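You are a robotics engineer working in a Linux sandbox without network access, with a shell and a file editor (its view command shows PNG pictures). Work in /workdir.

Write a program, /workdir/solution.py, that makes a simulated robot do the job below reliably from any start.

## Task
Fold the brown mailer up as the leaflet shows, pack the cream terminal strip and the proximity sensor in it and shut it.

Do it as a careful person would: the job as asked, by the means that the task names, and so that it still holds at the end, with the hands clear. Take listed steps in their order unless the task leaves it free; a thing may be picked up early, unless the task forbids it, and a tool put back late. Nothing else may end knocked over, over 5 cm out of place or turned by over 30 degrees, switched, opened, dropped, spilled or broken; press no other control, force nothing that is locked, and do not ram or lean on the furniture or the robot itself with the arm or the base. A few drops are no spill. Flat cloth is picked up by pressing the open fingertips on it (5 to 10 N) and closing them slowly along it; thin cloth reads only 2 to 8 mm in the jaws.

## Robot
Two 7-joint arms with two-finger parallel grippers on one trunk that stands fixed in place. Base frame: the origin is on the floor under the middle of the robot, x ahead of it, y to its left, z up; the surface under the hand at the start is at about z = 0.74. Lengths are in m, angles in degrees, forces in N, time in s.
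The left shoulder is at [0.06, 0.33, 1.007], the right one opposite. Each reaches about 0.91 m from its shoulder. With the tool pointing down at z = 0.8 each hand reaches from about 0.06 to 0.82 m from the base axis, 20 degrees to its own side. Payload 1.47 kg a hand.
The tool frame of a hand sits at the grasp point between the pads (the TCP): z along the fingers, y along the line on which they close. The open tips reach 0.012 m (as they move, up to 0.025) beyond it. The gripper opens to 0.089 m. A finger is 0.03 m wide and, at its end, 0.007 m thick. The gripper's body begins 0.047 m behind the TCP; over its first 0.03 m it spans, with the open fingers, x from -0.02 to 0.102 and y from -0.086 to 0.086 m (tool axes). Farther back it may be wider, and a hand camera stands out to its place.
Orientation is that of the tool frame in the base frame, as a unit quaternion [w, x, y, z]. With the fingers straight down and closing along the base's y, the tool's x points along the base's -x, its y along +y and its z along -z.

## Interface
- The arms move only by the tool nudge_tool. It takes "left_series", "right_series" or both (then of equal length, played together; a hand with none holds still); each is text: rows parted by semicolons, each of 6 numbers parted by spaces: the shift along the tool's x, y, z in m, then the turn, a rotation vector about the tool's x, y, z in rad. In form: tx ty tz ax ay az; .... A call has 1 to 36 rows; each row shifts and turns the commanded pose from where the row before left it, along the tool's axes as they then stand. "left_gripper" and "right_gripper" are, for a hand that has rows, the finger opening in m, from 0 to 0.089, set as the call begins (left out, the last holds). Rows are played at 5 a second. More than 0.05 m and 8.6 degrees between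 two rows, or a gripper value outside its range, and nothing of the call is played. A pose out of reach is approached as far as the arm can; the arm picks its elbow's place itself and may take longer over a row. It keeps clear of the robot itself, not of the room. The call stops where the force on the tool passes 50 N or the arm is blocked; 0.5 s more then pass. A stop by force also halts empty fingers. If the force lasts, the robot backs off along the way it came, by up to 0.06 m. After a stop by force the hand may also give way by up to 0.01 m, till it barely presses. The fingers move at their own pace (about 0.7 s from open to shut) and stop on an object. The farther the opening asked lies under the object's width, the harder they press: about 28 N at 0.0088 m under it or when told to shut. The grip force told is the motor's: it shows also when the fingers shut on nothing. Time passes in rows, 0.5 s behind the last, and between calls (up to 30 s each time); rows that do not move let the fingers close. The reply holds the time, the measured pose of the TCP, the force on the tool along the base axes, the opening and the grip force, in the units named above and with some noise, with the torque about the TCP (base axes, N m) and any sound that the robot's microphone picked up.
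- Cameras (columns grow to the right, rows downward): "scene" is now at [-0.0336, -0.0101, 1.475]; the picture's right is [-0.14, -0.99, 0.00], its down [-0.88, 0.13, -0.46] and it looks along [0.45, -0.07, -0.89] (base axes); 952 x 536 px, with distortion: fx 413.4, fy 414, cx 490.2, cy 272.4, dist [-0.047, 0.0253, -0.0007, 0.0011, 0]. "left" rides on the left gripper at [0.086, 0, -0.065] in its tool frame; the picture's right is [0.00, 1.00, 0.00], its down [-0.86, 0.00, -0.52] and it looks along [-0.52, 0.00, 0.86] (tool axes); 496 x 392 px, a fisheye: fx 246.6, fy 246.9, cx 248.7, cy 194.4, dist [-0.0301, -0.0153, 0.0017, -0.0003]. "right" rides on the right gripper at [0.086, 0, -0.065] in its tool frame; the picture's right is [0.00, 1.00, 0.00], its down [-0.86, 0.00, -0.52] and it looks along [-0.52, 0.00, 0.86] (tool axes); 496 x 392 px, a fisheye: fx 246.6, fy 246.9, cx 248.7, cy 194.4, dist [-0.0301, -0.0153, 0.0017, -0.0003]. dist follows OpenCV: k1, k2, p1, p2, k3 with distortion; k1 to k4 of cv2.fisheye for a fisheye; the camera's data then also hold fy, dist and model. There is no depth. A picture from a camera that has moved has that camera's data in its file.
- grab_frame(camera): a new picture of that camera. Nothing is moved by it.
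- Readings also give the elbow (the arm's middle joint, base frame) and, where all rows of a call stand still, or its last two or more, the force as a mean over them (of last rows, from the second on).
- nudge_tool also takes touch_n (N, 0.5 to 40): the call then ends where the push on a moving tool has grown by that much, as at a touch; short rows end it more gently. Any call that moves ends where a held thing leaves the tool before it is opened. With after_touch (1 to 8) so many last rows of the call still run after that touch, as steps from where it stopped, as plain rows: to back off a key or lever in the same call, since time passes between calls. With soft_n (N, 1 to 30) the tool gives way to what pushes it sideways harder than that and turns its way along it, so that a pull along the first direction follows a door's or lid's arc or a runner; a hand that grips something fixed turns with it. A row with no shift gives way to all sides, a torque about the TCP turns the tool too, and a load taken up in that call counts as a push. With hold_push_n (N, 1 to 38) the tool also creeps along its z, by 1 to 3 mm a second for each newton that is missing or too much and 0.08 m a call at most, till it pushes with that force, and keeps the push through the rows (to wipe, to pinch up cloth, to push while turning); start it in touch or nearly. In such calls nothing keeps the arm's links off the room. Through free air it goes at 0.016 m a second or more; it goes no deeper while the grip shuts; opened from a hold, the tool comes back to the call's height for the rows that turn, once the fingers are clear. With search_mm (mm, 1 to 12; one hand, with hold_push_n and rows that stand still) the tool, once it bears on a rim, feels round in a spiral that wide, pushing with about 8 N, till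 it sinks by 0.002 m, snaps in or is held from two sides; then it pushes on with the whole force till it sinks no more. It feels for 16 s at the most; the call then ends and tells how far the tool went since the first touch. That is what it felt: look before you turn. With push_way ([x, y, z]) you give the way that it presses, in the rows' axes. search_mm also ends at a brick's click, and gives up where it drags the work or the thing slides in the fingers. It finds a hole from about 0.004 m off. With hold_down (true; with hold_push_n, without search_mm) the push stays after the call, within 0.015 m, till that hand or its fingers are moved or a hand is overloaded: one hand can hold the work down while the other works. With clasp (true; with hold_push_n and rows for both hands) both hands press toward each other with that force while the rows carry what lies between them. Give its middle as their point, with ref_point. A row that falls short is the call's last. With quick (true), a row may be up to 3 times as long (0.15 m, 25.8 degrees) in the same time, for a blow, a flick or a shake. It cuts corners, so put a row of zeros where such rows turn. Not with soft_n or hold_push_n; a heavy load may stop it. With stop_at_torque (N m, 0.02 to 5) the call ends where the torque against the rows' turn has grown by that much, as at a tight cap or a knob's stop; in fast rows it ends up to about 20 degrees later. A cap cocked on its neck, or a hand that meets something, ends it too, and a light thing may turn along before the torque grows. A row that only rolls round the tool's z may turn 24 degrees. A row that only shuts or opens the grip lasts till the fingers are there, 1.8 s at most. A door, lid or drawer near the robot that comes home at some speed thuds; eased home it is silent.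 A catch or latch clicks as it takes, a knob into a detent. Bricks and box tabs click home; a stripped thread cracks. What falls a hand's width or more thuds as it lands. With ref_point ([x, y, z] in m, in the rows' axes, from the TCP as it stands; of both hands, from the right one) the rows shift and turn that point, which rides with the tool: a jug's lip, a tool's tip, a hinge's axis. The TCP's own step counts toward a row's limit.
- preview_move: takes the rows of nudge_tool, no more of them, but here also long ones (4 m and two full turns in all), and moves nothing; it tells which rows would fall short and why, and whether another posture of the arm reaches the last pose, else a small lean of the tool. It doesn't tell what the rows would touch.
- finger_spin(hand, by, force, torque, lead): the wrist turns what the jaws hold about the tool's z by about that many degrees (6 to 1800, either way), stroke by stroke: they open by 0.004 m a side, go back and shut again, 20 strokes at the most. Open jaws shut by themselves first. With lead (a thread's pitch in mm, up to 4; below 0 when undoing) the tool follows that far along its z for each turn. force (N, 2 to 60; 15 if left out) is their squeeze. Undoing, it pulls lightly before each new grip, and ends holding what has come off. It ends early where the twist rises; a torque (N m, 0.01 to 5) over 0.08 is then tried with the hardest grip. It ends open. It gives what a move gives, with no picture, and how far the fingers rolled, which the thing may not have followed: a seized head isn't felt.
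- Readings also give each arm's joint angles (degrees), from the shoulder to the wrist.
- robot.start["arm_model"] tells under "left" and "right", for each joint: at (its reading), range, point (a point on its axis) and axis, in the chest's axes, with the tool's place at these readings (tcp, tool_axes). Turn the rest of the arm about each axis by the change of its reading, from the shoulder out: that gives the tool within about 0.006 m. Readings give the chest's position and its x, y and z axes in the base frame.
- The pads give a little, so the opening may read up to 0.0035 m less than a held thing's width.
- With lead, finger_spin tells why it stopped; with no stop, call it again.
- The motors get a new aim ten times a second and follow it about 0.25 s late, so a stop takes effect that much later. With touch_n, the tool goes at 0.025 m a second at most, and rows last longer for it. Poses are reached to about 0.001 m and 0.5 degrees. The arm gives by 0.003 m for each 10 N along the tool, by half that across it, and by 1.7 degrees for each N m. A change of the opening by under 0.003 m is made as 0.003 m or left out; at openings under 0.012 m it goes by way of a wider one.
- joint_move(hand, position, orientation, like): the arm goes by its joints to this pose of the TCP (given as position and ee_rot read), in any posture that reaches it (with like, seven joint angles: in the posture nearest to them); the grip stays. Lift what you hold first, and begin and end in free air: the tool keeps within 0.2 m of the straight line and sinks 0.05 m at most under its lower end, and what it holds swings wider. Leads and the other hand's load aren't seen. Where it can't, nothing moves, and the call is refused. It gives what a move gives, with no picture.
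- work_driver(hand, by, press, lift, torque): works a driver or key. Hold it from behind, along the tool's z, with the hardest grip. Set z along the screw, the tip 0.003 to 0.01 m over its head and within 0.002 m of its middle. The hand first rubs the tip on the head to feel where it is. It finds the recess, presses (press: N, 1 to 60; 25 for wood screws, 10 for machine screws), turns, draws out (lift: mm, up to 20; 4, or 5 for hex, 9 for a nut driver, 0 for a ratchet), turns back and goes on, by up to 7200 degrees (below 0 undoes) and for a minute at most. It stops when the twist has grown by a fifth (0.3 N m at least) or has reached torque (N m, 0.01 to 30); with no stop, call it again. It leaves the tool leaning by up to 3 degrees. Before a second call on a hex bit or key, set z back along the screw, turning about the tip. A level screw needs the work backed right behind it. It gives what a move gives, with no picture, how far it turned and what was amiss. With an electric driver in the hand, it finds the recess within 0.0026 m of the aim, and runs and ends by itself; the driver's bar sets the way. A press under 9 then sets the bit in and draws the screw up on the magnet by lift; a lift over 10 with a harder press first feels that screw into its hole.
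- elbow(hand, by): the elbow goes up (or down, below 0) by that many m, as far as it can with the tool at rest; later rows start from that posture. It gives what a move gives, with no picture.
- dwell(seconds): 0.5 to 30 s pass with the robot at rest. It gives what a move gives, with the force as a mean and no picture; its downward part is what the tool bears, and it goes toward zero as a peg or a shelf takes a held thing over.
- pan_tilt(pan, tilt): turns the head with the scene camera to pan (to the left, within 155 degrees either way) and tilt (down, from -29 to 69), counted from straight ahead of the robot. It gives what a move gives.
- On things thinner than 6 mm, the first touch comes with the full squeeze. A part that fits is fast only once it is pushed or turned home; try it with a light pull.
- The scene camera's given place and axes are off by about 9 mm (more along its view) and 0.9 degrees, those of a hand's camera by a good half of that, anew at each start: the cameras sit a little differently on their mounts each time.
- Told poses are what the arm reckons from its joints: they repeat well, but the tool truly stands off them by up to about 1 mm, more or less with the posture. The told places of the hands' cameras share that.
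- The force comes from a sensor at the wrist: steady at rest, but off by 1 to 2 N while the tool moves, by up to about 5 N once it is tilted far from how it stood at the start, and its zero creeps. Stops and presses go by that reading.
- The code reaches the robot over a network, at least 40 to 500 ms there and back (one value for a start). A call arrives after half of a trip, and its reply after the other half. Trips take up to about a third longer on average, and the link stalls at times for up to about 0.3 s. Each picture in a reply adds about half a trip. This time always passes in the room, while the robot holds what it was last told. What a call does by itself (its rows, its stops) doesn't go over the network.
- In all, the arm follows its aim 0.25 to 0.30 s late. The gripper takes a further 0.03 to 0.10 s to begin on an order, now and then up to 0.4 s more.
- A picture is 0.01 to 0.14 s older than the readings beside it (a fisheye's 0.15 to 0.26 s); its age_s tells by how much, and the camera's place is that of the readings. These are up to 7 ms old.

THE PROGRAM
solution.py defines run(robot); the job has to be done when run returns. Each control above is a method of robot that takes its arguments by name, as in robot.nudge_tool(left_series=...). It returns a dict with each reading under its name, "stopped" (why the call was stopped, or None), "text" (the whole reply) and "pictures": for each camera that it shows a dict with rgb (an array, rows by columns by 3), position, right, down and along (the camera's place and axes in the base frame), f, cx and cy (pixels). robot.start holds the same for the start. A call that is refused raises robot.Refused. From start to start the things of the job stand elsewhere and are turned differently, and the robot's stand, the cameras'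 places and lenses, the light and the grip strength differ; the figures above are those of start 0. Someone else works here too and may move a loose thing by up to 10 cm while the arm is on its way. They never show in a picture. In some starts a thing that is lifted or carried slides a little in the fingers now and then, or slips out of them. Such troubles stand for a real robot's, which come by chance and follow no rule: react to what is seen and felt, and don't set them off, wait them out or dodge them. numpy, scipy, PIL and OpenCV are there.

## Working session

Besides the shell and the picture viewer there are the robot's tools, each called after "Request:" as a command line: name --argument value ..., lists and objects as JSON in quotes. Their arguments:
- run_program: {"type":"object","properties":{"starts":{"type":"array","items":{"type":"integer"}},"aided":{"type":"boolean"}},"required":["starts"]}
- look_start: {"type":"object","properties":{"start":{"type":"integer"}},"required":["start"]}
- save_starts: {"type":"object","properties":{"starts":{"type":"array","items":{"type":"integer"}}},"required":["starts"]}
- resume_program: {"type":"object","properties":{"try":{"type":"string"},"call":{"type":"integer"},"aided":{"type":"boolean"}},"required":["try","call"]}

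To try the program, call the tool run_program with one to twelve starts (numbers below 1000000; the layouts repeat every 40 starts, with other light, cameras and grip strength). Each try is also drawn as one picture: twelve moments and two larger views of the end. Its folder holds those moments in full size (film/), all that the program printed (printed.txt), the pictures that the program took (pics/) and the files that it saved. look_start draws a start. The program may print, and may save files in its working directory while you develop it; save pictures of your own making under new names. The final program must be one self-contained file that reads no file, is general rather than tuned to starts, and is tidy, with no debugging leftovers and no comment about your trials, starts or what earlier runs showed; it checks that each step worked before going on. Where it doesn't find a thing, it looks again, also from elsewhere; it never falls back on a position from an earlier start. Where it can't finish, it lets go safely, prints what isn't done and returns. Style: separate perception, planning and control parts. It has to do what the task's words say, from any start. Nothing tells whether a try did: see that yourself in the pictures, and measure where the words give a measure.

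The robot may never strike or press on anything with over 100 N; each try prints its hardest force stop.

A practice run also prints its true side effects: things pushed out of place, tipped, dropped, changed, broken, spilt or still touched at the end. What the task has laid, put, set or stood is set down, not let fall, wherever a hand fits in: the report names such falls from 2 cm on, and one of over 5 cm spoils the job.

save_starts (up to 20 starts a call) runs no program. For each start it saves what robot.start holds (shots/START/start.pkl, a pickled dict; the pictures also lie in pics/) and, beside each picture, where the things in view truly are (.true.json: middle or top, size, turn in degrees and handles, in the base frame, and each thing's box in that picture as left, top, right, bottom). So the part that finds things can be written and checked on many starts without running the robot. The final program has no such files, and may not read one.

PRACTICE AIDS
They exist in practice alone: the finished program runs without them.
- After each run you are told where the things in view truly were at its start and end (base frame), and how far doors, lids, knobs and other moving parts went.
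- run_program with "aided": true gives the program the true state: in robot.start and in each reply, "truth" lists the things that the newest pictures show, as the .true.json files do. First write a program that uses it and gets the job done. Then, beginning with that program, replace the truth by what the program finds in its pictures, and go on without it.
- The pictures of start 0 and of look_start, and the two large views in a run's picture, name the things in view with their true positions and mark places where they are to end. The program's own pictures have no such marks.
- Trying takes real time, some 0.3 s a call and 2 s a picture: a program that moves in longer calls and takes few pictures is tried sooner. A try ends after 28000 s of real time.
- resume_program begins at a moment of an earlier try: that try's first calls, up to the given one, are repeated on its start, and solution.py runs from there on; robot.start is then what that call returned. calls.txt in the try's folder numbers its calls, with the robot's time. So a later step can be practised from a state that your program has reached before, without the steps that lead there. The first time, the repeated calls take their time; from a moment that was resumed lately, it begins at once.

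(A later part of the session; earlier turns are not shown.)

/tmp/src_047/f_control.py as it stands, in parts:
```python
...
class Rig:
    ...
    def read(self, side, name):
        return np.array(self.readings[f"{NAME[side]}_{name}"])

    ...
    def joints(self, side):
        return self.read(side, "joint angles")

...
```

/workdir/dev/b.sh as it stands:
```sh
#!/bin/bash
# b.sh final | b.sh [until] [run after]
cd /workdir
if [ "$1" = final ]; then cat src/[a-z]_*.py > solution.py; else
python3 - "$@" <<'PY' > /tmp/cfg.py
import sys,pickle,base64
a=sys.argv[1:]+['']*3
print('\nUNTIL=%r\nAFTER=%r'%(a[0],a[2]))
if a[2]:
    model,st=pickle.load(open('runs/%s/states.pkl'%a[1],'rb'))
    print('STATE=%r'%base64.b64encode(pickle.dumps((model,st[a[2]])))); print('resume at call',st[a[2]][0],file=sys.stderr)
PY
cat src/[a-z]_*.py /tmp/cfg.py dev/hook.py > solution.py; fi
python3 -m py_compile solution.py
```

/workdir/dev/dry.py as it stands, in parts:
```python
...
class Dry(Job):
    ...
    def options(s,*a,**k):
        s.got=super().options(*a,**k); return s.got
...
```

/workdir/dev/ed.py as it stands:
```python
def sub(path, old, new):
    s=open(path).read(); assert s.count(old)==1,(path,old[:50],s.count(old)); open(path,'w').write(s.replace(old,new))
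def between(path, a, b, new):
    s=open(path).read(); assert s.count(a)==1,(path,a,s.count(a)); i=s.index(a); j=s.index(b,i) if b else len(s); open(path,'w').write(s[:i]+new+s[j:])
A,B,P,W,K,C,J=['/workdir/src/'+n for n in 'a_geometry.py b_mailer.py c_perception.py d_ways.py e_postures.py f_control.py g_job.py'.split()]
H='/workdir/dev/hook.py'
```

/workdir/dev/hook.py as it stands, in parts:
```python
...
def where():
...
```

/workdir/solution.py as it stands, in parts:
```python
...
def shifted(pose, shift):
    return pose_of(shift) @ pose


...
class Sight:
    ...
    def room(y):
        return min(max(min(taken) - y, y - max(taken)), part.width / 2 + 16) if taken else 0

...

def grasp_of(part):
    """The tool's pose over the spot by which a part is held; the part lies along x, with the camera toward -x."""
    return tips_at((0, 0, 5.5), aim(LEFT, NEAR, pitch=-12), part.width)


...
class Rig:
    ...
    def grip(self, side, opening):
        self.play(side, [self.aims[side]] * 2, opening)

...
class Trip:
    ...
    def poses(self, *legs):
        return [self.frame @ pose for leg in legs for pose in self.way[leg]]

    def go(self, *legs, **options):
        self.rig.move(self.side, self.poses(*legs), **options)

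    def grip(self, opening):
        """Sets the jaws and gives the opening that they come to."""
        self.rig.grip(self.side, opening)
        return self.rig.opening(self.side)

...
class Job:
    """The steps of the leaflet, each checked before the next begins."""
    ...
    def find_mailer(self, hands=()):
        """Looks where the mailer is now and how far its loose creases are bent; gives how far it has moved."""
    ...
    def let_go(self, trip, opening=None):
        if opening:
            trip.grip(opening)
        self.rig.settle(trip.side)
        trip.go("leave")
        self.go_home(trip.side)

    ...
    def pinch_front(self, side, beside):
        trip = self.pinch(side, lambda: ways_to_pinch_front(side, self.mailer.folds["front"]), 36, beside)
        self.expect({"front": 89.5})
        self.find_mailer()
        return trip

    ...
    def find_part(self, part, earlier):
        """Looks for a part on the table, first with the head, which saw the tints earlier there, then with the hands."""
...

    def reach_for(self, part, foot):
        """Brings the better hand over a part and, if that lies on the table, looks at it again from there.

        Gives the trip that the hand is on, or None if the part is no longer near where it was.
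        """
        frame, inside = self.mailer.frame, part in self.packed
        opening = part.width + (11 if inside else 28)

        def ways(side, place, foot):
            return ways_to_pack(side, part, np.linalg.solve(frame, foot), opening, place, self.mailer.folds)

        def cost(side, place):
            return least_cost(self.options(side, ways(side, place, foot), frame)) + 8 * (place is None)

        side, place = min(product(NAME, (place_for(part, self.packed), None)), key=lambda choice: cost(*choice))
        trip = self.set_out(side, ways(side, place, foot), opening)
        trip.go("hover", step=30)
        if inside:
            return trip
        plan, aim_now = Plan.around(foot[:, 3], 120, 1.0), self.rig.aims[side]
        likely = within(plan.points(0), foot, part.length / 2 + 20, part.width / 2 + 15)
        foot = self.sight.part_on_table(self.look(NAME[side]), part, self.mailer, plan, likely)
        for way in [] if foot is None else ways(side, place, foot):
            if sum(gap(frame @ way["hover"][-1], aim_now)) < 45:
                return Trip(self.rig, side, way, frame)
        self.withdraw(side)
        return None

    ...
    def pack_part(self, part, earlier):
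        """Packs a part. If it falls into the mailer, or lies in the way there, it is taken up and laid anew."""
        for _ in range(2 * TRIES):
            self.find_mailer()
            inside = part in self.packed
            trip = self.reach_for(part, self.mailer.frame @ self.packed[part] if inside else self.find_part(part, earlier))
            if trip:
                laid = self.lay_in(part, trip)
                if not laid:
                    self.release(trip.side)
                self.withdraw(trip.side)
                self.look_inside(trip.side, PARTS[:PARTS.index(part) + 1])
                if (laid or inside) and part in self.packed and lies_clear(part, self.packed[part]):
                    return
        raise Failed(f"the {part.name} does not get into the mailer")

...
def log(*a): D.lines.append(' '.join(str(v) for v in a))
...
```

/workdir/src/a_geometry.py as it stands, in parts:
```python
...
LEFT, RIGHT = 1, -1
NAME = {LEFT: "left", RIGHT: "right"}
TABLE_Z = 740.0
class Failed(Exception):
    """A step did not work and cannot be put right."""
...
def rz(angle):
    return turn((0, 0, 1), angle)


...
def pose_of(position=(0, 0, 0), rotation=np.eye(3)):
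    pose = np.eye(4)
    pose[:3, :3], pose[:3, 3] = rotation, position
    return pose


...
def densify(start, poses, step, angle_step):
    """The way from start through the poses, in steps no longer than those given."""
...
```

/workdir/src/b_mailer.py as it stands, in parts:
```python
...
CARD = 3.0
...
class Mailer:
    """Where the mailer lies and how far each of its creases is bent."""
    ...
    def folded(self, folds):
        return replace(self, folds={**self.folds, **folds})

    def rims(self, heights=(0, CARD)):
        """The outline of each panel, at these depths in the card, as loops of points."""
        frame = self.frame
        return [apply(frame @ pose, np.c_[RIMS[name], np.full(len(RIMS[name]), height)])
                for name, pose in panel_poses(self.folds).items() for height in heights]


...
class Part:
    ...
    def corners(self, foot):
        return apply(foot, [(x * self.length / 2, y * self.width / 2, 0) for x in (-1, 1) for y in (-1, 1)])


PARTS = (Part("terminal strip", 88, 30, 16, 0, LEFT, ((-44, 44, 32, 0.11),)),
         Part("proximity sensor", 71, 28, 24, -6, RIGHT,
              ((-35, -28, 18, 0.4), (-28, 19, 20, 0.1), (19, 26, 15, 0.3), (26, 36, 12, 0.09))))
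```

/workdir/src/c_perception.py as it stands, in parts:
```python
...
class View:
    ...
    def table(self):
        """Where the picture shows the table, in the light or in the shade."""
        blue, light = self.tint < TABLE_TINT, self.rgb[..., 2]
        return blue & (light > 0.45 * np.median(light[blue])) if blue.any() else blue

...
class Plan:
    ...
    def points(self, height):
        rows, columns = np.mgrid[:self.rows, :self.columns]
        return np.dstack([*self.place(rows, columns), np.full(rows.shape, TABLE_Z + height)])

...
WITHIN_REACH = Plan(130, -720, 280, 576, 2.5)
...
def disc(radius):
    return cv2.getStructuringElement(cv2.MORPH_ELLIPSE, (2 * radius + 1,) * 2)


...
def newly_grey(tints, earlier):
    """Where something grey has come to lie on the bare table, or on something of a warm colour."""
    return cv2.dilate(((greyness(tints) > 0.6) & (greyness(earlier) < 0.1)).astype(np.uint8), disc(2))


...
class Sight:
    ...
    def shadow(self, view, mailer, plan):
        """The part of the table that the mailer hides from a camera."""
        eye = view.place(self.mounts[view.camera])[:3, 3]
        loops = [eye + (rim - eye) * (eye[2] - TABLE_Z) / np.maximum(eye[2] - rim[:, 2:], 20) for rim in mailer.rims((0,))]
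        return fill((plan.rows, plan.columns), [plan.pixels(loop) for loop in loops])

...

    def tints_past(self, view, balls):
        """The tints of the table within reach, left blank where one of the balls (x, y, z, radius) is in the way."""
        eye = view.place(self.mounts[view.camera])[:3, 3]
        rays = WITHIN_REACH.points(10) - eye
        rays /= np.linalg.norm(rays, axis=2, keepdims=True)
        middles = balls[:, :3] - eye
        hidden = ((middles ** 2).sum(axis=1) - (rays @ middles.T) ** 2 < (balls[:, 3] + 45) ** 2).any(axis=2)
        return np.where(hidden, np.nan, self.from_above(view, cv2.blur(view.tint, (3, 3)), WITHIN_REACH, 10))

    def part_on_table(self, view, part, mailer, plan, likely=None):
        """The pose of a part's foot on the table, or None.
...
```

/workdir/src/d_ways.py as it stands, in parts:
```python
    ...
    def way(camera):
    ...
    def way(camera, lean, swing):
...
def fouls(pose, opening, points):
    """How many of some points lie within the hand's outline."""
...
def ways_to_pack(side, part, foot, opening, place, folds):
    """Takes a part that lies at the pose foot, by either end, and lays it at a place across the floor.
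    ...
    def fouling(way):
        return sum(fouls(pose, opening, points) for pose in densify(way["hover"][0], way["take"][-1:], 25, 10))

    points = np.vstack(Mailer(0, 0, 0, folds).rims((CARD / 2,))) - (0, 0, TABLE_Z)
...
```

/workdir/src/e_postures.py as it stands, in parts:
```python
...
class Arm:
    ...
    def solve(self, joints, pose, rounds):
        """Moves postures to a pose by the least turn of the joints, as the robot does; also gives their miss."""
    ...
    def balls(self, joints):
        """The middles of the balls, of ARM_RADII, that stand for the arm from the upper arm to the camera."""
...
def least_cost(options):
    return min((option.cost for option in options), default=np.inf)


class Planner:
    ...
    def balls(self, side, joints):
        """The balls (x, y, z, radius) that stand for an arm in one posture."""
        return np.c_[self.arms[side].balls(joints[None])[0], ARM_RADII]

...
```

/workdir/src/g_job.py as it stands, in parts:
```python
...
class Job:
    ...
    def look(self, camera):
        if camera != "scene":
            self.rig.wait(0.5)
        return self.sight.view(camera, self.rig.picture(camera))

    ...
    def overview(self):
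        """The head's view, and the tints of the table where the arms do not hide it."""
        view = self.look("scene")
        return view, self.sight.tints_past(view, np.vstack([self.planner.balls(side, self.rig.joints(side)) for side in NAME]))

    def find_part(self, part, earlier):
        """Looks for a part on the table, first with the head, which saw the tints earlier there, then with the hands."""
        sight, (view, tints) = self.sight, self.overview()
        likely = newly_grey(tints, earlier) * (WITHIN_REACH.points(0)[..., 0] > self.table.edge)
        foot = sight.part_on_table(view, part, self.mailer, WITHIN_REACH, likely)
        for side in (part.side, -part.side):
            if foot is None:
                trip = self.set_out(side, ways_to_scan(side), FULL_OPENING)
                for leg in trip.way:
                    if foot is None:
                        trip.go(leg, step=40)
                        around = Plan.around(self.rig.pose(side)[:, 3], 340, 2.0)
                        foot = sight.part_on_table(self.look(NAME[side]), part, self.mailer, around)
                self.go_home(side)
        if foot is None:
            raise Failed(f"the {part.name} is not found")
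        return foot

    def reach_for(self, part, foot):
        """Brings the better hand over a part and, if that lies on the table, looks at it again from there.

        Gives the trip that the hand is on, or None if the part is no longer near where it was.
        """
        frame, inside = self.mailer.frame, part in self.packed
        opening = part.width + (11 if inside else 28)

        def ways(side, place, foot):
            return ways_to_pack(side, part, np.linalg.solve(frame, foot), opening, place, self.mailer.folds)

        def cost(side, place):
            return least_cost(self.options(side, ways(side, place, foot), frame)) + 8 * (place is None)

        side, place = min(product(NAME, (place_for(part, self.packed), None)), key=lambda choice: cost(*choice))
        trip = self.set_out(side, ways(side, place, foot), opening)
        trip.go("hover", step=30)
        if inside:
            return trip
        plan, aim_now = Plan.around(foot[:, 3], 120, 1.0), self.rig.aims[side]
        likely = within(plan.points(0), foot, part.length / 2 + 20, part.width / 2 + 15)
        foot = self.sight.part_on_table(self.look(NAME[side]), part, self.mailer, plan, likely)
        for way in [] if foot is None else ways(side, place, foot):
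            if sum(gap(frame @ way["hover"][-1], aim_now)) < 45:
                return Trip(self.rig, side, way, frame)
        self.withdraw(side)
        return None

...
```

```bash
cd /workdir; for s in 55 58 61 67; do echo "--- $s"; awk '/== pack/{f=1} /== done pack/{f=0} f' runs/055_start$s/log.txt | grep -E "PART|OVERH|STOP|put aside|strip\(|sensor\(" | sed 's/T([^)]*)//' | dev/c 135; done; echo; awk '/== fold_sides/{f=1} /== done fold_sides/{f=0} f' runs/055_start68/log.txt | grep -E "roll_in|click" | sed 's/T([^)]*)//' | dev/c 130 | sed -n 10,42p
```

```text
--- 55
 PART terminal strip asarray score 0.93 at 375 348 -67 err(1.0 -0.5 0.0) local [-35.2 321.4]
 PART terminal strip asarray score 0.93 at 372 350 -67 err(-2.0 1.5 0.0) local [-38.2 323.5]
237 614s lay_in l p[-37.5 323.8 8.9] o58.0 f[ 0.4 -0. 0.7] strip(459 311 z8 y114 t0) 
 PART terminal strip detail score 0.29 at 429 119 0 err(-30.0 -192.3 66.0) local [11. 90.7]
 PART terminal strip asarray score 0.90 at 460 312 -66 err(1.0 1.5 0.5) local [ 48.4 283.5]
 PART terminal strip asarray score 0.92 at 457 312 -66 err(-2.0 1.5 0.5) local [ 45.4 283.6]
259 666s carry l p[-16. 250.5 92.3] o30.0 f[0. 0.5 0. ] strip(393 278 z95 y2 t0) 
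 OVERHANG 49.0 [-3.7 0.7 8.1]
263 671s carry l p[ 6. 22.9 91.7] o30.0 f[0.1 0.5 0.3] strip(422 50 z95 y2 t0) 
264 679s lay_in/lower l p[ 6.4 22.1 8.2] o30.0 f[0.2 0.2 0.7] strip(423 50 z11 y2 t0) STOP r 36 (le
 PART terminal strip detail score 0.84 at 423 50 2 err(0.1 -0.4 -0.5) local [ 2.7 21.9]
 PART proximity sensor asarray score 0.89 at 345 -300 -100 err(2.0 1.0 -1.0) local [ -87. -324.9]
 PART proximity sensor asarray score 0.87 at 344 -301 -98 err(1.0 0.0 0.5) local [ -88. -325.9]
286 731s carry r p[ -15.8 -251.8 93.4] o27.6 f[-0.2 -0.2 -0.6] sensor(418 -225 z99 y2 t0) 
 OVERHANG 28.5 [ 4.4 -0.6 11.1]
290 737s carry r p[ -5. -25.9 93.6] o27.6 f[ 0.2 -0.2 -0.8] sensor(421 1 z100 y2 t1) 
291 745s lay_in/lower r p[ -5.4 -25.5 9.3] o27.6 f[-0. -0.1 0. ] sensor(421 2 z15 y2 t1) STOP r 
 PART terminal strip detail score 0.79 at 423 51 3 err(0.1 0.5 1.0) local [ 2.8 22.9]
 PART proximity sensor detail score 0.75 at 421 3 0 err(0.1 0.5 -2.0) local [ -0.8 -25. ]
--- 58
 PART terminal strip asarray score 0.90 at 525 340 -56 err(1.0 -1.0 0.5) local [ 80.6 332.4]
 PART terminal strip asarray score 0.93 at 522 344 -56 err(-2.0 3.0 0.5) local [ 77.8 336.6]
240 670s carry l p[-15.8 250.4 93.3] o30.1 f[ 0. 0. -0.5] strip(431 252 z95 y4 t0) 
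 OVERHANG 48.5 [-3.3 0.4 7.5]
244 677s carry l p[ 4.8 23.3 92.6] o30.1 f[-0.1 0. -0.3] strip(466 26 z95 y4 t0) 
245 685s lay_in/lower l p[ 4.9 22.4 9.1] o30.1 f[-0.1 -0.3 0.5] strip(467 26 z11 y4 t0) STOP r 36 
 PART terminal strip detail score 0.82 at 467 25 4 err(0.4 -0.9 0.5) local [ 2.4 21.9]
 PART proximity sensor asarray score 0.86 at 518 -355 -100 err(1.5 1.0 -1.0) local [ 27.3 -360.7]
 PART proximity sensor asarray score 0.86 at 516 -355 -100 err(0.5 1.0 -1.0) local [ 26.3 -360.6]
265 735s lay_in r p[ 27.4 -356. 8.7] o56.1 f[-0. -0.1 0. ] sensor(485 -408 z12 y-99 t0) 
 PART terminal strip detail score 0.73 at 467 27 4 err(-0.5 1.1 0.5) local [ 1.6 23.9]
 PART proximity sensor detail score 0.17 at 447 17 2 err(-38.5 425.1 -79.5) local [-19. 15.3]
 PART proximity sensor asarray score 0.88 at 488 -408 -100 err(2.5 0.5 -1.0) local [ -6.1 -411.1]
 PART proximity sensor asarray score 0.87 at 486 -408 -100 err(0.5 -0.5 -1.0) local [ -8.2 -412. ]
287 790s carry r p[ -14.5 -251.4 92.3] o27.6 f[-0.1 0. -0.6] sensor(474 -248 z99 y3 t0) 
 OVERHANG 27.0 [ 5.3 -0.5 12.1]
291 796s carry r p[ -4.4 -25.1 92. ] o27.6 f[ 0.2 0.2 -0.5] sensor(469 -22 z99 y3 t0) 
292 805s lay_in/lower r p[ -3.9 -24.7 8. ] o27.6 f[-0.2 0. 0.3] sensor(469 -22 z15 y3 t0) STOP stopped in ro
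 PART terminal strip detail score 0.71 at 466 27 4 err(-1.5 1.1 0.5) local [ 0.6 24. ]
 PART proximity sensor detail score 0.71 at 467 -21 4 err(-2.5 1.1 1.5) local [ -1.6 -23.9]
--- 61
 PART terminal strip asarray score 0.92 at 438 178 180 err(2.5 -0.5 1.0) local [-32.4 262.7]
 PART terminal strip asarray score 0.90 at 438 178 178 err(2.5 0.5 -0.5) local [-32.5 263.7]
249 702s lay_in l p[-32.5 263.4 8.6] o58.1 f[-0.2 -0. 0.2] strip(442 271 z8 y179 t0) 
 PART terminal strip detail score 0.34 at 433 4 -7 err(-8.8 -267.2 -6.0) local [-11.3 90.3]
 PART terminal strip asarray score 0.92 at 445 270 180 err(3.0 -1.0 1.0) local [-38.4 355.3]
 PART terminal strip asarray score 0.89 at 444 272 178 err(2.0 1.0 -0.5) local [-39.7 357.1]
272 759s carry l p[-14. 249.9 92.4] o30.0 f[-0.1 -0.1 -0.4] strip(452 163 z94 y172 t0) 
 OVERHANG 46.5 [-1.5 0.7 6.9]
276 766s carry l p[ 4.7 21.5 93.6] o30.0 f[ 0. -0.1 -0.1] strip(438 -66 z96 y172 t0) 
277 774s lay_in/lower l p[ 4.5 21.9 9.1] o30.0 f[-0.5 0.2 0.2] strip(438 -66 z11 y172 t0) STOP r 
 PART terminal strip detail score 0.86 at 439 -67 -8 err(1.4 -1.1 -0.5) local [ 5. 21.]
 PART proximity sensor asarray score 0.84 at 425 -448 -80 err(-1.0 1.5 3.0) local [ 46.7 -357.5]
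 PART proximity sensor asarray score 0.87 at 426 -448 -83 err(0.0 0.5 0.0) local [ 47.9 -358.4]
300 836s carry r p[ -14.7 -251.7 92.1] o27.7 f[ 0.2 -0.5 -1. ] sensor(384 -334 z99 y-8 t0) 
 OVERHANG 29.5 [ 5.2 -0.3 12.4]
304 843s carry r p[ -5.8 -27. 91.2] o27.7 f[ 0.2 -0.2 -0.7] sensor(426 -113 z98 y-8 t0) 
305 851s lay_in/lower r p[ -5.2 -27.2 8.5] o27.7 f[-0.4 -0.3 -0.2] sensor(427 -114 z15 y-8 t0) STOP stopped in 
 PART terminal strip detail score 0.81 at 438 -65 -8 err(0.3 1.0 -0.5) local [ 3.7 22.8]
 PART proximity sensor detail score 0.75 at 425 -113 -8 err(-1.7 1.0 -0.5) local [ -2.1 -26.6]
--- 67
 PART terminal strip asarray score 0.93 at 340 265 -71 err(1.0 -2.0 1.5) local [-90.9 276.6]
 PART terminal strip asarray score 0.93 at 337 270 -73 err(-2.0 3.0 0.0) local [-93.9 281.6]
242 697s carry l p[-75.8 275.9 93.8] o0.0 f[-0.2 0.3 -0.3] strip(346 261 z8 y98 t0) STOP r 
 PART terminal strip detail score 0.28 at 419 54 180 err(72.6 -206.7 82.0) local [-12.1 66. ]
 PART terminal strip asarray score 0.92 at 348 260 -81 err(1.5 -1.0 0.5) local [-83.5 271.6]
 PART terminal strip asarray score 0.91 at 344 264 -83 err(-1.5 3.0 -1.0) local [-86.5 275.6]
263 748s carry l p[-68.2 269.9 93.5] o0.0 f[-0. 0.4 0.2] STOP r 13: the held 
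 PART terminal strip detail score 0.29 at 419 54 180 err(70.6 -204.8 -88.0) local [-12.1 66. ]
 PART terminal strip asarray score 0.93 at 350 260 -92 err(2.0 1.0 0.5) local [-81.1 271.6]
 PART terminal strip asarray score 0.92 at 348 262 -92 err(0.0 3.0 0.5) local [-83.1 273.6]
284 802s carry l p[-14.5 251.8 92.5] o29.9 f[-0.4 0.7 -0.2] strip(411 240 z95 y0 t0) 
 OVERHANG 49.0 [-5.3 -0.1 8. ]
288 809s carry l p[ 8.5 23.7 91. ] o29.9 f[-0.3 0.6 0. ] strip(434 13 z94 y0 t0) 
289 817s lay_in/lower l p[ 8.1 23.5 8.3] o29.9 f[-0.5 0.4 0.9] strip(433 12 z11 y0 t0) STOP r 36 
 PART terminal strip detail score 0.83 at 433 11 180 err(-0.3 -0.7 0.0) local [ 2. 23.]
 PART proximity sensor asarray score 0.85 at 338 -418 -65 err(0.5 2.5 1.5) local [ -92.4 -406. ]
 PART proximity sensor asarray score 0.87 at 338 -420 -66 err(0.5 0.5 0.5) local [ -92.4 -408. ]
311 875s carry r p[ -14.4 -250.2 93.2] o27.5 f[ 0.1 -0.3 -0.8] sensor(422 -262 z100 y0 t1) 
 OVERHANG 27.0 [ 6.1 -0.4 11.8]
315 882s carry r p[ -5.4 -23.3 94.1] o27.5 f[ 0.4 -0.4 -0.5] sensor(431 -35 z101 y0 t1) 
316 890s lay_in/lower r p[ -5. -21.8 8.7] o27.5 f[-0.1 -0. 0.1] sensor(431 -34 z15 y0 t1) STOP stopped in ro
 PART terminal strip detail score 0.76 at 433 14 180 err(-0.4 1.3 1.0) local [ 2. 26.]
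 PART proximity sensor detail score 0.69 at 431 -33 0 err(-1.4 1.3 1.0) local [ 0. -21.]

172 488s roll_in r p[ -6.3 -70.8 39.8] o55.2 f[-0.4 0.6 2.3] ri=22 
173 489s roll_in r p[ -6.1 -72.1 35.9] o49.6 f[-0. 1.1 1.9] rt=95 ri=28 
174 491s roll_in r p[ -6.6 -74.6 30.9] o41.5 f[-0.8 1. 1.8] rt=98 ri=36 STOP r 2 (righ
175 492s roll_in r p[ -5. -74.6 29.6] o41.5 f[-1.1 0.9 2. ] 
176 493s roll_in r p[ -4.7 -78.3 25.5] o35.2 f[-0.6 1.3 2. ] ri=47 
177 494s roll_in r p[ -4.7 -81.1 23.2] o29.5 f[-0.2 1.9 1.1] ri=55 
178 496s roll_in r p[ -4.7 -83.4 23.2] o24.8 f[-0.2 0.7 -0.1] ri=61 
179 497s roll_in r p[ -5. -86.8 24.5] o22.3 f[-0.1 2.3 0.1] rt=93 ri=70 
180 498s roll_in r p[ -4.7 -89.1 26.2] o20.8 f[0.4 1.5 0. ] rt=87 ri=79 
181 499s roll_in r p[ -5. -88.8 26. ] o20.8 f[-0.3 2. -0.6] 
182 500s roll_in r p[ -4.7 -89.2 26.1] o18.7 f[ 0.1 0.6 -0.3] rt=81 ri=87 
183 502s roll_in r p[ -4.9 -88.7 26.3] o19.6 f[-0.5 2.7 1.1] rt=84 ri=82 
184 504s roll_in r p[ -4.4 -89. 25.9] o16.8 f[-0.8 0.7 2.3] rt=78 ri=92 
185 505s roll_in r p[ -4.5 -88.8 26.1] o18.7 f[-0.3 2.1 0.8] rt=82 ri=86 
186 507s roll_in r p[ -4.5 -89.5 25.9] o14.9 f[-0.8 -0. 0. ] rt=73 ri=100 
187 508s roll_in r p[ -4.5 -89.6 25.9] o17.5 f[-0.4 -0.1 -0.1] 
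188 509s roll_in r p[ -4.4 -90.1 25.5] o9.2 f[-0.4 -0.6 -0.2] B=87 rt=71 ri=109 
189 511s roll_in r p[ -4.2 -89.5 26.1] o22.3 f[-0.5 -0.1 -0.1] rt=79 ri=100 
190 512s roll_in r p[ -4.6 -90.4 86.8] o22.3 f[-0.4 -0.2 -0.3] 
191 513s roll_in/clear r p[-15.1 -90.1 82.1] o0.0 f[-0.7 0.2 -0.2] 
192 516s roll_in/press r p[-14.3 -88.4 67.4] o0.0 f[-4.9 -4.4 18. ] rt=87 ri=92 heard: click, click
208 552s roll_in r p[-57.1 -35.9 46.9] o2.9 f[0.1 1. 0.3] 
209 554s roll_in/approach l p[ -6. 254.8 47.5] o0.0 f[-1.3 -1.1 0.6] 
210 556s roll_in/under l p[ -6.1 191.6 52.4] o0.0 f[-1.2 -0.9 0.3] lo=4 lt=2 
211 559s roll_in r p[-56.9 -27. 31.2] o2.9 f[-0.4 -0.1 1.2] lo=28 lt=7 li=6 
212 562s roll_in/raise l p[ -6.4 139.5 98.4] o0.0 f[-1. -0.4 -0.3] lbe=86 lo=63 
213 563s roll_in l p[ -6. 160.9 75.2] o59.5 f[-0.9 -0.5 0.4] 
214 568s roll_in/over l p[-6. 69.9 58.7] o60.0 f[-0.8 0.1 1.7] lfe=90 lbe=90 lo=90 lt=78 li=11 
215 580s roll_in l dwel p[-5.8 70.2 58.8] o60.0 f[-0.1 0. 1.5] 
216 582s roll_in l p[-6.2 69.3 43.5] o60.0 f[ 0.5 -0.7 1.7] lt=97 li=10 
217 583s roll_in l p[-6.9 69.9 39.8] o55.2 f[-0.4 -0.2 2.5] lt=99 li=15 
218 584s roll_in l p[-6.8 71.4 35.8] o49.6 f[-0.7 -1.9 1.7] li=24 
219 585s roll_in l p[-6.4 74.4 30.7] o42.0 f[-0.1 -0.6 2.5] li=36 
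```

```bash
cd /workdir; cat > /tmp/e1.py <<'EOF'
exec(open('dev/ed.py').read())
sub(J, '''        """The head's view, and the tints of the table where the arms do not hide it."""
        view = self.look("scene")
        return view, self.sight.tints_past(view, np.vstack([self.planner.balls(side, self.rig.joints(side)) for side in NAME]))
''', '''        """The head's view, and the tints of the table where neither the mailer nor the arms hide it."""
        view, arms = self.look("scene"), np.vstack([self.planner.balls(side, self.rig.joints(side)) for side in NAME])
        return view, self.sight.tints_past(view, self.mailer, arms)
''')
sub(J, '''        """Looks for a part on the table, first with the head, which saw the tints earlier there, then with the hands."""
        sight, (view, tints) = self.sight, self.overview()
        likely = newly_grey(tints, earlier) * (WITHIN_REACH.points(0)[..., 0] > self.table.edge)
        foot = sight.part_on_table(view, part, self.mailer, WITHIN_REACH, likely)
''', '''        """Looks for a part on the table: with the head, with the hands, at last where the earlier tints have changed."""
        sight, (view, tints) = self.sight, self.overview()
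        foot = sight.part_on_table(view, part, self.mailer, WITHIN_REACH)
''')
sub(J, '''        if foot is None:
            raise Failed(f"the {part.name} is not found")
''', '''        if foot is None:
            likely = newly_grey(tints, earlier) * (WITHIN_REACH.points(0)[..., 0] > self.table.edge)
            foot = sight.part_on_table(view, part, self.mailer, WITHIN_REACH, likely)
        if foot is None:
            raise Failed(f"the {part.name} is not found")
''')
sub(J, '''        """Brings the better hand over a part and, if that lies on the table, looks at it again from there.

        Gives the trip that the hand is on, or None if the part is no longer near where it was.
        """
        frame, inside = self.mailer.frame, part in self.packed
''', '''        """Brings a hand over a part and, if that lies on the table, looks at it again from there.

        On the table it is the hand on the part's side, so that nothing is carried past the lid.
        Gives the trip that the hand is on, or None if the part is no longer near where it was.
        """
        frame, inside = self.mailer.frame, part in self.packed
        sides = NAME if inside else [LEFT if np.linalg.solve(frame, foot)[1, 3] > 0 else RIGHT]
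''')
sub(J, 'min(product(NAME, (place_for', 'min(product(sides, (place_for')
sub(P, '''    def tints_past(self, view, balls):
        """The tints of the table within reach, left blank where one of the balls (x, y, z, radius) is in the way."""
''', '''    def tints_past(self, view, mailer, balls):
        """The tints of the table within reach, left blank where the mailer or a ball (x, y, z, radius) is in the way."""
''')
sub(P, '''.any(axis=2)
        return np.where(hidden''', '''.any(axis=2)
        hidden |= cv2.dilate(self.shadow(view, mailer, WITHIN_REACH), disc(2)) > 0
        return np.where(hidden''')
sub(W, '''        return sum(fouls(pose, opening, points) for pose in densify(way["hover"][0], way["take"][-1:], 25, 10))
''', '''        poses = densify(way["hover"][0], way["take"] + way["lift"] + way["bring"], 25, 10)
        return sum(fouls(pose, opening, points) for pose in poses)
''')
EOF
python3 /tmp/e1.py; dev/b.sh; cat dev/k1.py | head -60
```

```text
exec(open('/workdir/dev/dry.py').read())
rng=np.random.default_rng(int(sys.argv[1])); bad=0; N=60; costs=[]
for i in range(N):
    place=(rng.uniform(410,500),rng.uniform(-100,30),rng.choice([-6,0,6]))
    j=Dry(6,place); j.mailer=j.mailer.folded({'front':89,'back':90,**{f'{n} {k}':v for n in('left','right') for k,v in(('outer',90),('top',85),('inner',94),('front ear',90),('back ear',90))}})
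    part=PARTS[i%2]
    while True:
        foot=pose_of((rng.uniform(290,690),part.side*rng.uniform(100,540),740),rz(rng.uniform(-180,180))); l=np.linalg.solve(j.mailer.frame,foot)
        if abs(l[1,3])>170: break
    res={}
    for side,pl in product(NAME,(23*part.side,None)):
        ways=ways_to_pack(side,part,l,58,pl,j.mailer.folds); o=j.options(side,ways,j.mailer.frame); res[side,pl]=(least_cost(o)+8*(pl is None),len(ways),o)
    side=min(res,key=lambda s:res[s][0]); costs.append(res[side][0])
    if res[side][0]>6:
        o=res[side][2][0]; print(np.round(place),foot[:2,3].round(),round(np.degrees(np.arctan2(foot[1,0],foot[0,0]))),'local',l[:2,3].round(),'cost %.0f'%res[side][0],'ways',res[side][1],side,why(j.planner,side[0],o,j.mailer.frame,{None:j.rig.joints(-side[0])}))
print(np.percentile(costs,(50,80,90,100)))
for side in NAME:
  for f in (ways_to_look_inside,ways_to_look_at_lid,ways_to_press_lid,lambda s:ways_to_lower_lid(s,50)): print('%.1f'%least_cost(j.options(side,f(side),j.mailer.frame)),end=' ')
```

```bash
cd /workdir; cat dev/dry.py; cat > dev/k2.py <<'EOF'
exec(open('/workdir/dev/dry.py').read())
rng=np.random.default_rng(int(sys.argv[1])); N=int(sys.argv[2]); costs=[]
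for i in range(N):
    place=(rng.uniform(410,500),rng.uniform(-130,130),rng.choice([-6,0,6]))
    j=Dry(6,place); j.mailer=j.mailer.folded({'front':89,'back':90,**{f'{n} {k}':v for n in('left','right') for k,v in(('outer',90),('top',85),('inner',94),('front ear',90),('back ear',90))}})
    part=PARTS[i%2]
    while True:
        foot=pose_of((rng.uniform(290,640),rng.uniform(-520,520) if i%3 else place[1]+rng.choice([-1,1])*rng.uniform(110,200),740),rz(rng.uniform(-180,180))); l=np.linalg.solve(j.mailer.frame,foot)
        c=part.corners(l)
        if abs(c[:,1]).min()>98 and abs(l[1,3])>98: break
    res={}; side=LEFT if l[1,3]>0 else RIGHT
    points = np.vstack(Mailer(0, 0, 0, j.mailer.folds).rims((CARD / 2,))) - (0, 0, TABLE_Z); points = points[points[:, 2] > 3 * CARD]
    for pl in (23*part.side,None):
        ways=ways_to_pack(side,part,l,58,pl,j.mailer.folds); o=j.options(side,ways,j.mailer.frame); res[side,pl]=(least_cost(o)+8*(pl is None),len(ways),o)
    k=min(res,key=lambda s:res[s][0]); costs.append(res[k][0]); o=res[k][2][0]; w=o.way
    f1=sum(fouls(p,58,points) for p in densify(w['hover'][0],w['take'],25,10)); f2=sum(fouls(p,58,points) for p in densify(w['take'][-1],w['lift']+w['bring'],25,10))
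    if res[k][0]>8 or f1 or f2:
        print(np.round(place),foot[:2,3].round(),round(np.degrees(np.arctan2(foot[1,0],foot[0,0]))),'local',l[:2,3].round(),'cost %.0f'%res[k][0],'ways',res[k][1],k,'fouls',f1,f2)
print(np.percentile(costs,(50,80,90,100)))
EOF
nproc; for s in 1 2 3; do OMP_NUM_THREADS=1 python3 dev/k2.py $s 60 > /tmp/k2_$s.txt 2>&1 & done; wait; cat /tmp/k2_*.txt
```

```text
"""Kinematic dry run of the job's planning on a fake robot."""
import pickle,json,glob,time,sys,copy
exec(''.join(open(f).read() for f in sorted(glob.glob('/workdir/src/[a-z]_*.py'))))
np.set_printoptions(suppress=True,precision=1,linewidth=200)
def truth(n):
    T={}
    for f in glob.glob(f'/workdir/shots/{n}/pics/*.true.json'):
        d=json.load(open(f))
        for t in (d if isinstance(d,list) else d.get('things',d)): T[t['name']]=t
    return T
class Fake:
    class Refused(Exception): pass
    def __init__(s,n):
        s.start=pickle.load(open(f'/workdir/shots/{n}/start.pkl','rb')); s.arms={k:Arm(s.start,k) for k in NAME}
        s.q={k:np.array(s.start[NAME[k]+'_joint angles']) for k in NAME}; s.miss=0; s.start.update(s.reply())
    def pose(s,k):
        p,R,_,_=s.arms[k].chain(s.q[k][None]); return pose_of(p[0],R[0])
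    def reply(s,stopped=None):
        r={'stopped':stopped,'text':'heard: click'}
        for k,n in NAME.items():
            P=s.pose(k); x,y,z,w=Rotation.from_matrix(P[:3,:3]).as_quat()
            r.update({n+'_position':P[:3,3]/1000,n+'_ee_rot':[w,x,y,z],n+'_opening':.003,n+'_wrist_force':np.random.randn(3),n+'_joint angles':s.q[k].copy()})
        return r
    def nudge_tool(s,touch_n=None,**a):
        for k,n in NAME.items():
            if n+'_series' in a:
                P=s.pose(k); rows=a[n+'_series'].split(';')
                for row in rows[:max(1,len(rows)-2)] if touch_n else rows:
                    v=np.array(row.split(),float); P=P@pose_of(1000*v[:3],Rotation.from_rotvec(v[3:]).as_matrix())
                    q,miss=s.arms[k].solve(s.q[k][None],P,5); s.q[k]=q[0]; s.watch(k,miss[0])
        return s.reply('touch' if touch_n and touch_n!=8 else None)
    def watch(s,k,miss):
        if not hasattr(s,'P'): return
        w=s.P.wants(k,s.q[k][None],s.q[-k])[0]
        for t,v in (('other',45-12*w[1]),('body',50-25*w[0]),('limit',20-8*w[4]),('fold',8-3*w[7]),('miss',-miss)):
            if v<s.worst.get(t,(1e9,))[0]: s.worst[t]=(v,s.tag)
    def joint_move(s,hand,position,orientation,like):
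        k=LEFT if hand=='left' else RIGHT; q=np.array(like); p,R,_,_=s.arms[k].chain(q[None])
        s.q[k]=s.arms[k].solve(q[None]+(np.random.uniform(-6,6),0,0,0,0,0,0),pose_of(p[0],R[0]),5)[0][0]; return s.reply()
    def preview_move(s,**a): return {'text':'','stopped':None}
    def dwell(s,**a): return s.reply()
    pan_tilt=dwell
holds_card=lambda *a: True
holds=lambda *a: True
TERMS='body other room height limit elbow wrist fold'.split()
def why(P,side,option,frame,others):
    """The worst term of each kind along an option's way."""
    arm=P.arms[side]; q=option.at_home[None]; other=others[None]; p0,R0,_,_=arm.chain(q); pose=pose_of(p0[0],R0[0]); out={}
    for name,leg in option.way.items():
        other=others.get(name,other)
        for p in densify(pose,[frame@x for x in leg],40,10):
            q,miss=arm.solve(q,p,3); w=np.r_[P.wants(side,q,other)[0],np.sqrt(2*miss[0])]
            for t,v in zip(TERMS+['miss'],w):
                if v>out.get(t,(0.8,))[0]: out[t]=(v,name)
        pose=frame@leg[-1]
    return ' '.join('%s %.0f@%s'%(t,v*v,n) for t,(v,n) in out.items())
class Dry(Job):
    def __init__(s,n,place=None):
        s.fake=Fake(n); super().__init__(s.fake); s.T=truth(n); s.log=[]
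        m=s.T['brown mailer']; s.mailer=Mailer(1000*m['centre'][0],1000*m['centre'][1],(m['yaw']+180)%180-90)
        if place: s.mailer=Mailer(*place,{'front':85,'back':40})
        s.planner.middle=s.mailer.y; s.planner.room=(-668,756); s.table=Table(s.mailer.x-150,s.planner.room,np.zeros((0,2)),np.zeros((0,2)))
        for k in NAME: s.go_home(k)
        s.fake.P=s.planner; s.fake.worst={}; s.fake.tag=''
    def find_mailer(s,*a,**k): return 0
    def look(s,*a): return None
    def fold_ear(s,*a): super().fold_ear(*a); return True
    def options(s,*a,**k):
        s.got=super().options(*a,**k); return s.got
    def set_out(s,side,ways,opening,frame=None,**k):
        f=sys._getframe(1)
        while f.f_code.co_name in('approach','hold_down','pinch'): f=f.f_back
        other=s.rig.joints(-side); s.fake.tag=f.f_code.co_name
        try: return super().set_out(side,ways,opening,frame,**k)
        finally:
            o=s.got[0]
            s.log.append((f.f_code.co_name,NAME[side][0],[w is o.way for w in ways].index(True),o.cost,o.at_home.round(),why(s.planner,side,o,s.mailer.frame if frame is None else frame,{None:other,**(k.get('others') or {})}) if o.cost>3 else ''))
    def show(s,tag,above=4):
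        print(tag,'max %.1f'%max(l[3] for l in s.log),' '.join('%s %.0f@%s'%(t,*v) for t,v in s.fake.worst.items()),flush=True)
        for l in s.log:
            if l[3]>above: print('     %s %s way %d cost %.1f %s %s'%l,flush=True)
WORST_COST=1e9
2
[484. 100.   0.] [521. -79.] -104 local [  37. -179.] cost 9 ways 1 (-1, None) fouls 0 0
[ 448. -102.   -6.] [512.  73.] 55 local [ 45. 181.] cost 9 ways 1 (1, None) fouls 0 0
[459. -79.   6.] [ 375. -253.] -154 local [-102. -164.] cost 9 ways 2 (-1, None) fouls 0 0
[433.  68.   6.] [523. -83.] 31 local [  73. -160.] cost 9 ways 1 (-1, None) fouls 100 70
[486.  59.   0.] [ 447. -138.] -140 local [ -39. -196.] cost 9 ways 1 (-1, None) fouls 0 0
[428. -56.   0.] [ 400. -194.] 28 local [ -28. -138.] cost 12 ways 1 (-1, None) fouls 11 0
[423. 121.   0.] [393. -65.] -135 local [ -30. -186.] cost 10 ways 1 (-1, None) fouls 0 0
[499.  67.   6.] [515. -77.] -43 local [   0. -145.] cost 3 ways 1 (-1, -23) fouls 56 20
[464. -55.   0.] [479. 102.] 40 local [ 15. 158.] cost 2 ways 1 (1, -23) fouls 13 3
[413. -81.   6.] [526.  73.] -123 local [129. 142.] cost 9 ways 1 (1, None) fouls 0 0
[ 466. -100.   -6.] [ 565. -270.] 69 local [ 117. -159.] cost 9 ways 1 (-1, None) fouls 0 0
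[460.  15.   6.] [ 465. -147.] 168 local [ -12. -161.] cost 9 ways 1 (-1, None) fouls 0 0
[466. -65.   0.] [621. 155.] 31 local [156. 220.] cost 9 ways 1 (1, None) fouls 0 0
[466. -79.   6.] [ 563. -231.] 149 local [  80. -161.] cost 9 ways 1 (-1, None) fouls 17 8
[495.  81.   6.] [633. -72.] -41 local [ 121. -167.] cost 9 ways 1 (-1, None) fouls 0 0
[ 2.7  8.6  8.7 11.6]
[ 427. -116.    0.] [520.  65.] -126 local [ 93. 180.] cost 9 ways 1 (1, None) fouls 0 0
[449.  44.  -6.] [ 529. -113.] -113 local [  96. -147.] cost 9 ways 1 (-1, None) fouls 50 39
[ 429. -104.    0.] [ 536. -255.] 143 local [ 106. -151.] cost 9 ways 1 (-1, None) fouls 0 0
[412.  87.   0.] [448. -67.] 43 local [  36. -154.] cost 8 ways 1 (-1, -23) fouls 20 8
[481. -24.   6.] [305. 398.] 21 local [-131.  439.] cost 8 ways 2 (1, -23) fouls 0 0
[424. -28.  -6.] [ 489. -202.] 86 local [  83. -166.] cost 9 ways 1 (-1, None) fouls 0 0
[454. 102.   6.] [375. 244.] -111 local [-63. 149.] cost 9 ways 1 (1, None) fouls 0 0
[498. -40.  -6.] [ 547. -244.] -176 local [  70. -198.] cost 4 ways 1 (-1, 23) fouls 7 10
[449. -15.   6.] [ 538. -161.] -3 local [  74. -155.] cost 9 ways 1 (-1, None) fouls 51 25
[474. -12.   6.] [ 532. -164.] -68 local [  42. -157.] cost 9 ways 1 (-1, None) fouls 47 24
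[491. -77.  -6.] [ 572. -274.] 124 local [ 101. -187.] cost 9 ways 1 (-1, None) fouls 0 0
[457. -32.  -6.] [548. 134.] -176 local [ 73. 175.] cost 9 ways 1 (1, None) fouls 0 0
[2.1 6.8 8.6 8.8]
[418. -68.  -6.] [ 458. -245.] -139 local [  58. -171.] cost 9 ways 1 (-1, None) fouls 0 0
[490.  22.  -6.] [616. 189.] -73 local [108. 179.] cost 9 ways 1 (1, None) fouls 0 0
[497.  32.   6.] [502. 213.] 104 local [ 24. 179.] cost 9 ways 1 (1, None) fouls 0 0
[445. -39.   6.] [ 458. -158.] 17 local [   0. -119.] cost 7 ways 1 (-1, -23) fouls 168 83
[418. -86.   0.] [432.  84.] -60 local [ 14. 170.] cost 9 ways 1 (1, 23) fouls 0 0
[472.  16.   0.] [597. 191.] 17 local [125. 175.] cost 9 ways 1 (1, None) fouls 0 0
[492.  -0.   6.] [503. 127.] 1 local [ 25. 125.] cost 1 ways 1 (1, -23) fouls 180 87
[446. -44.   6.] [452. 151.] -137 local [ 26. 193.] cost 9 ways 1 (1, None) fouls 0 0
[476.  24.  -6.] [606. 161.] -63 local [116. 149.] cost 1 ways 1 (1, 23) fouls 10 5
[464.  60.   0.] [550. 197.] -46 local [ 86. 136.] cost 9 ways 1 (1, None) fouls 133 97
[2.2 3.5 8.6 9.3]
```

```bash
cd /workdir; sed -n 158,178p src/d_ways.py; cat runs/055_start67/printed.txt; cat dev/ed.py
```

```text
def ways_to_pinch_front(side, wall):
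    def pinch(angle, radius):
        return pinching("front", (-HALF_DEPTH - radius, side * 27), {"front": angle}, aim(side, OUTWARD, 20))

    return [{"approach": [pinch(wall, 110), pinch(wall, 30)], "set": [pinch(89.5, 29.5)], "leave": [pinch(87, 110)]}]


def ways_to_pinch_tuck(side, wall):
    """Straddles the tuck's edge, draws the leaning lid upright and pinches the tuck."""
    def straddle(angle, radius, pitch=0):
        point = BACK_CREASE + ry(-angle) @ (radius, side * 40, 0)
        return tips_at(point, aim(side, OUTWARD, 20, pitch))

    over = shifted(straddle(wall, 200, -5), (5, 0, 0))
    return [{"approach": [shifted(over, (0, 0, 55)), over] + [straddle(angle, 195) for angle in span(wall, 89, 3)],
             "set": [straddle(92, 193, -2)], "leave": [straddle(88, 262)]}]


def ways_to_fold_ears(side, folds):
The mailer is folded, packed and shut.
def sub(path, old, new):
    s=open(path).read(); assert s.count(old)==1,(path,old[:50],s.count(old)); open(path,'w').write(s.replace(old,new))
def between(path, a, b, new):
    s=open(path).read(); assert s.count(a)==1,(path,a,s.count(a)); i=s.index(a); j=s.index(b,i) if b else len(s); open(path,'w').write(s[:i]+new+s[j:])
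A,B,P,W,K,C,J=['/workdir/src/'+n for n in 'a_geometry.py b_mailer.py c_perception.py d_ways.py e_postures.py f_control.py g_job.py'.split()]
H='/workdir/dev/hook.py'
```

```bash
cd /workdir; cat > /tmp/e2.py <<'EOF'
exec(open('dev/ed.py').read())
sub(W, '''def grasp_of(part):
''', '''def shift_away_from(foot):
    """How far sideways the mailer has to go for a hand to get at a part beside it; zero if there is room."""
    x, y = foot[:2, 3]
    return y - np.copysign(200, y) if abs(x) < 140 and abs(y) < 175 else 0


def grasp_of(part):
''')
sub(J, '''    def reach_for(self, part, foot):
''', '''    def make_room(self, foot):
        """Slides the mailer away from a part on the table that lies too near it."""
        shift = shift_away_from(np.linalg.solve(self.mailer.frame, foot))
        if shift:
            trip = self.pinch_front(LEFT if shift > 0 else RIGHT, lambda: None)
            trip.frame = trip.frame @ pose_of((0, shift, 0))
            trip.go("set", step=10)
            self.mailer = replace(self.mailer, x=trip.frame[0, 3], y=trip.frame[1, 3])
            self.planner.middle = self.mailer.y
            self.let_go(trip, 36)
            self.find_mailer()

    def reach_for(self, part, foot):
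''')
sub(J, '''            trip = self.reach_for(part, self.mailer.frame @ self.packed[part] if inside else self.find_part(part, earlier))
''', '''            if inside:
                foot = self.mailer.frame @ self.packed[part]
            else:
                foot = self.find_part(part, earlier)
                self.make_room(foot)
            trip = self.reach_for(part, foot)
''')
EOF
python3 /tmp/e2.py
cat > dev/drop.py <<'EOF'

# ---- dev only: lets each part fall once on its way over the side wall
_carry = Job.carry
DROPPED = set()
def carry(self, part, side, poses):
    local = np.linalg.solve(self.mailer.frame, poses[-1])
    if len(poses) == 1 and abs(local[1, 3]) < 60 and part not in DROPPED:
        DROPPED.add(part)
        y = np.random.default_rng(int(1e4 * abs(self.mailer.x * self.mailer.y)) % 99991).uniform(*DROP_RANGE)
        log('FORCED DROP at', round(y))
        _carry(self, part, side, [self.mailer.frame @ shifted(local, (0, side * y - local[1, 3], 0))])
        self.rig.grip(side, 60); self.rig.grip(side, 0)
        return False
    return _carry(self, part, side, poses)
Job.carry = carry
DROP_RANGE = (70, 165)
EOF
dev/b.sh; cat dev/drop.py >> solution.py; python3 -m py_compile solution.py
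```

```text
(no output)
```

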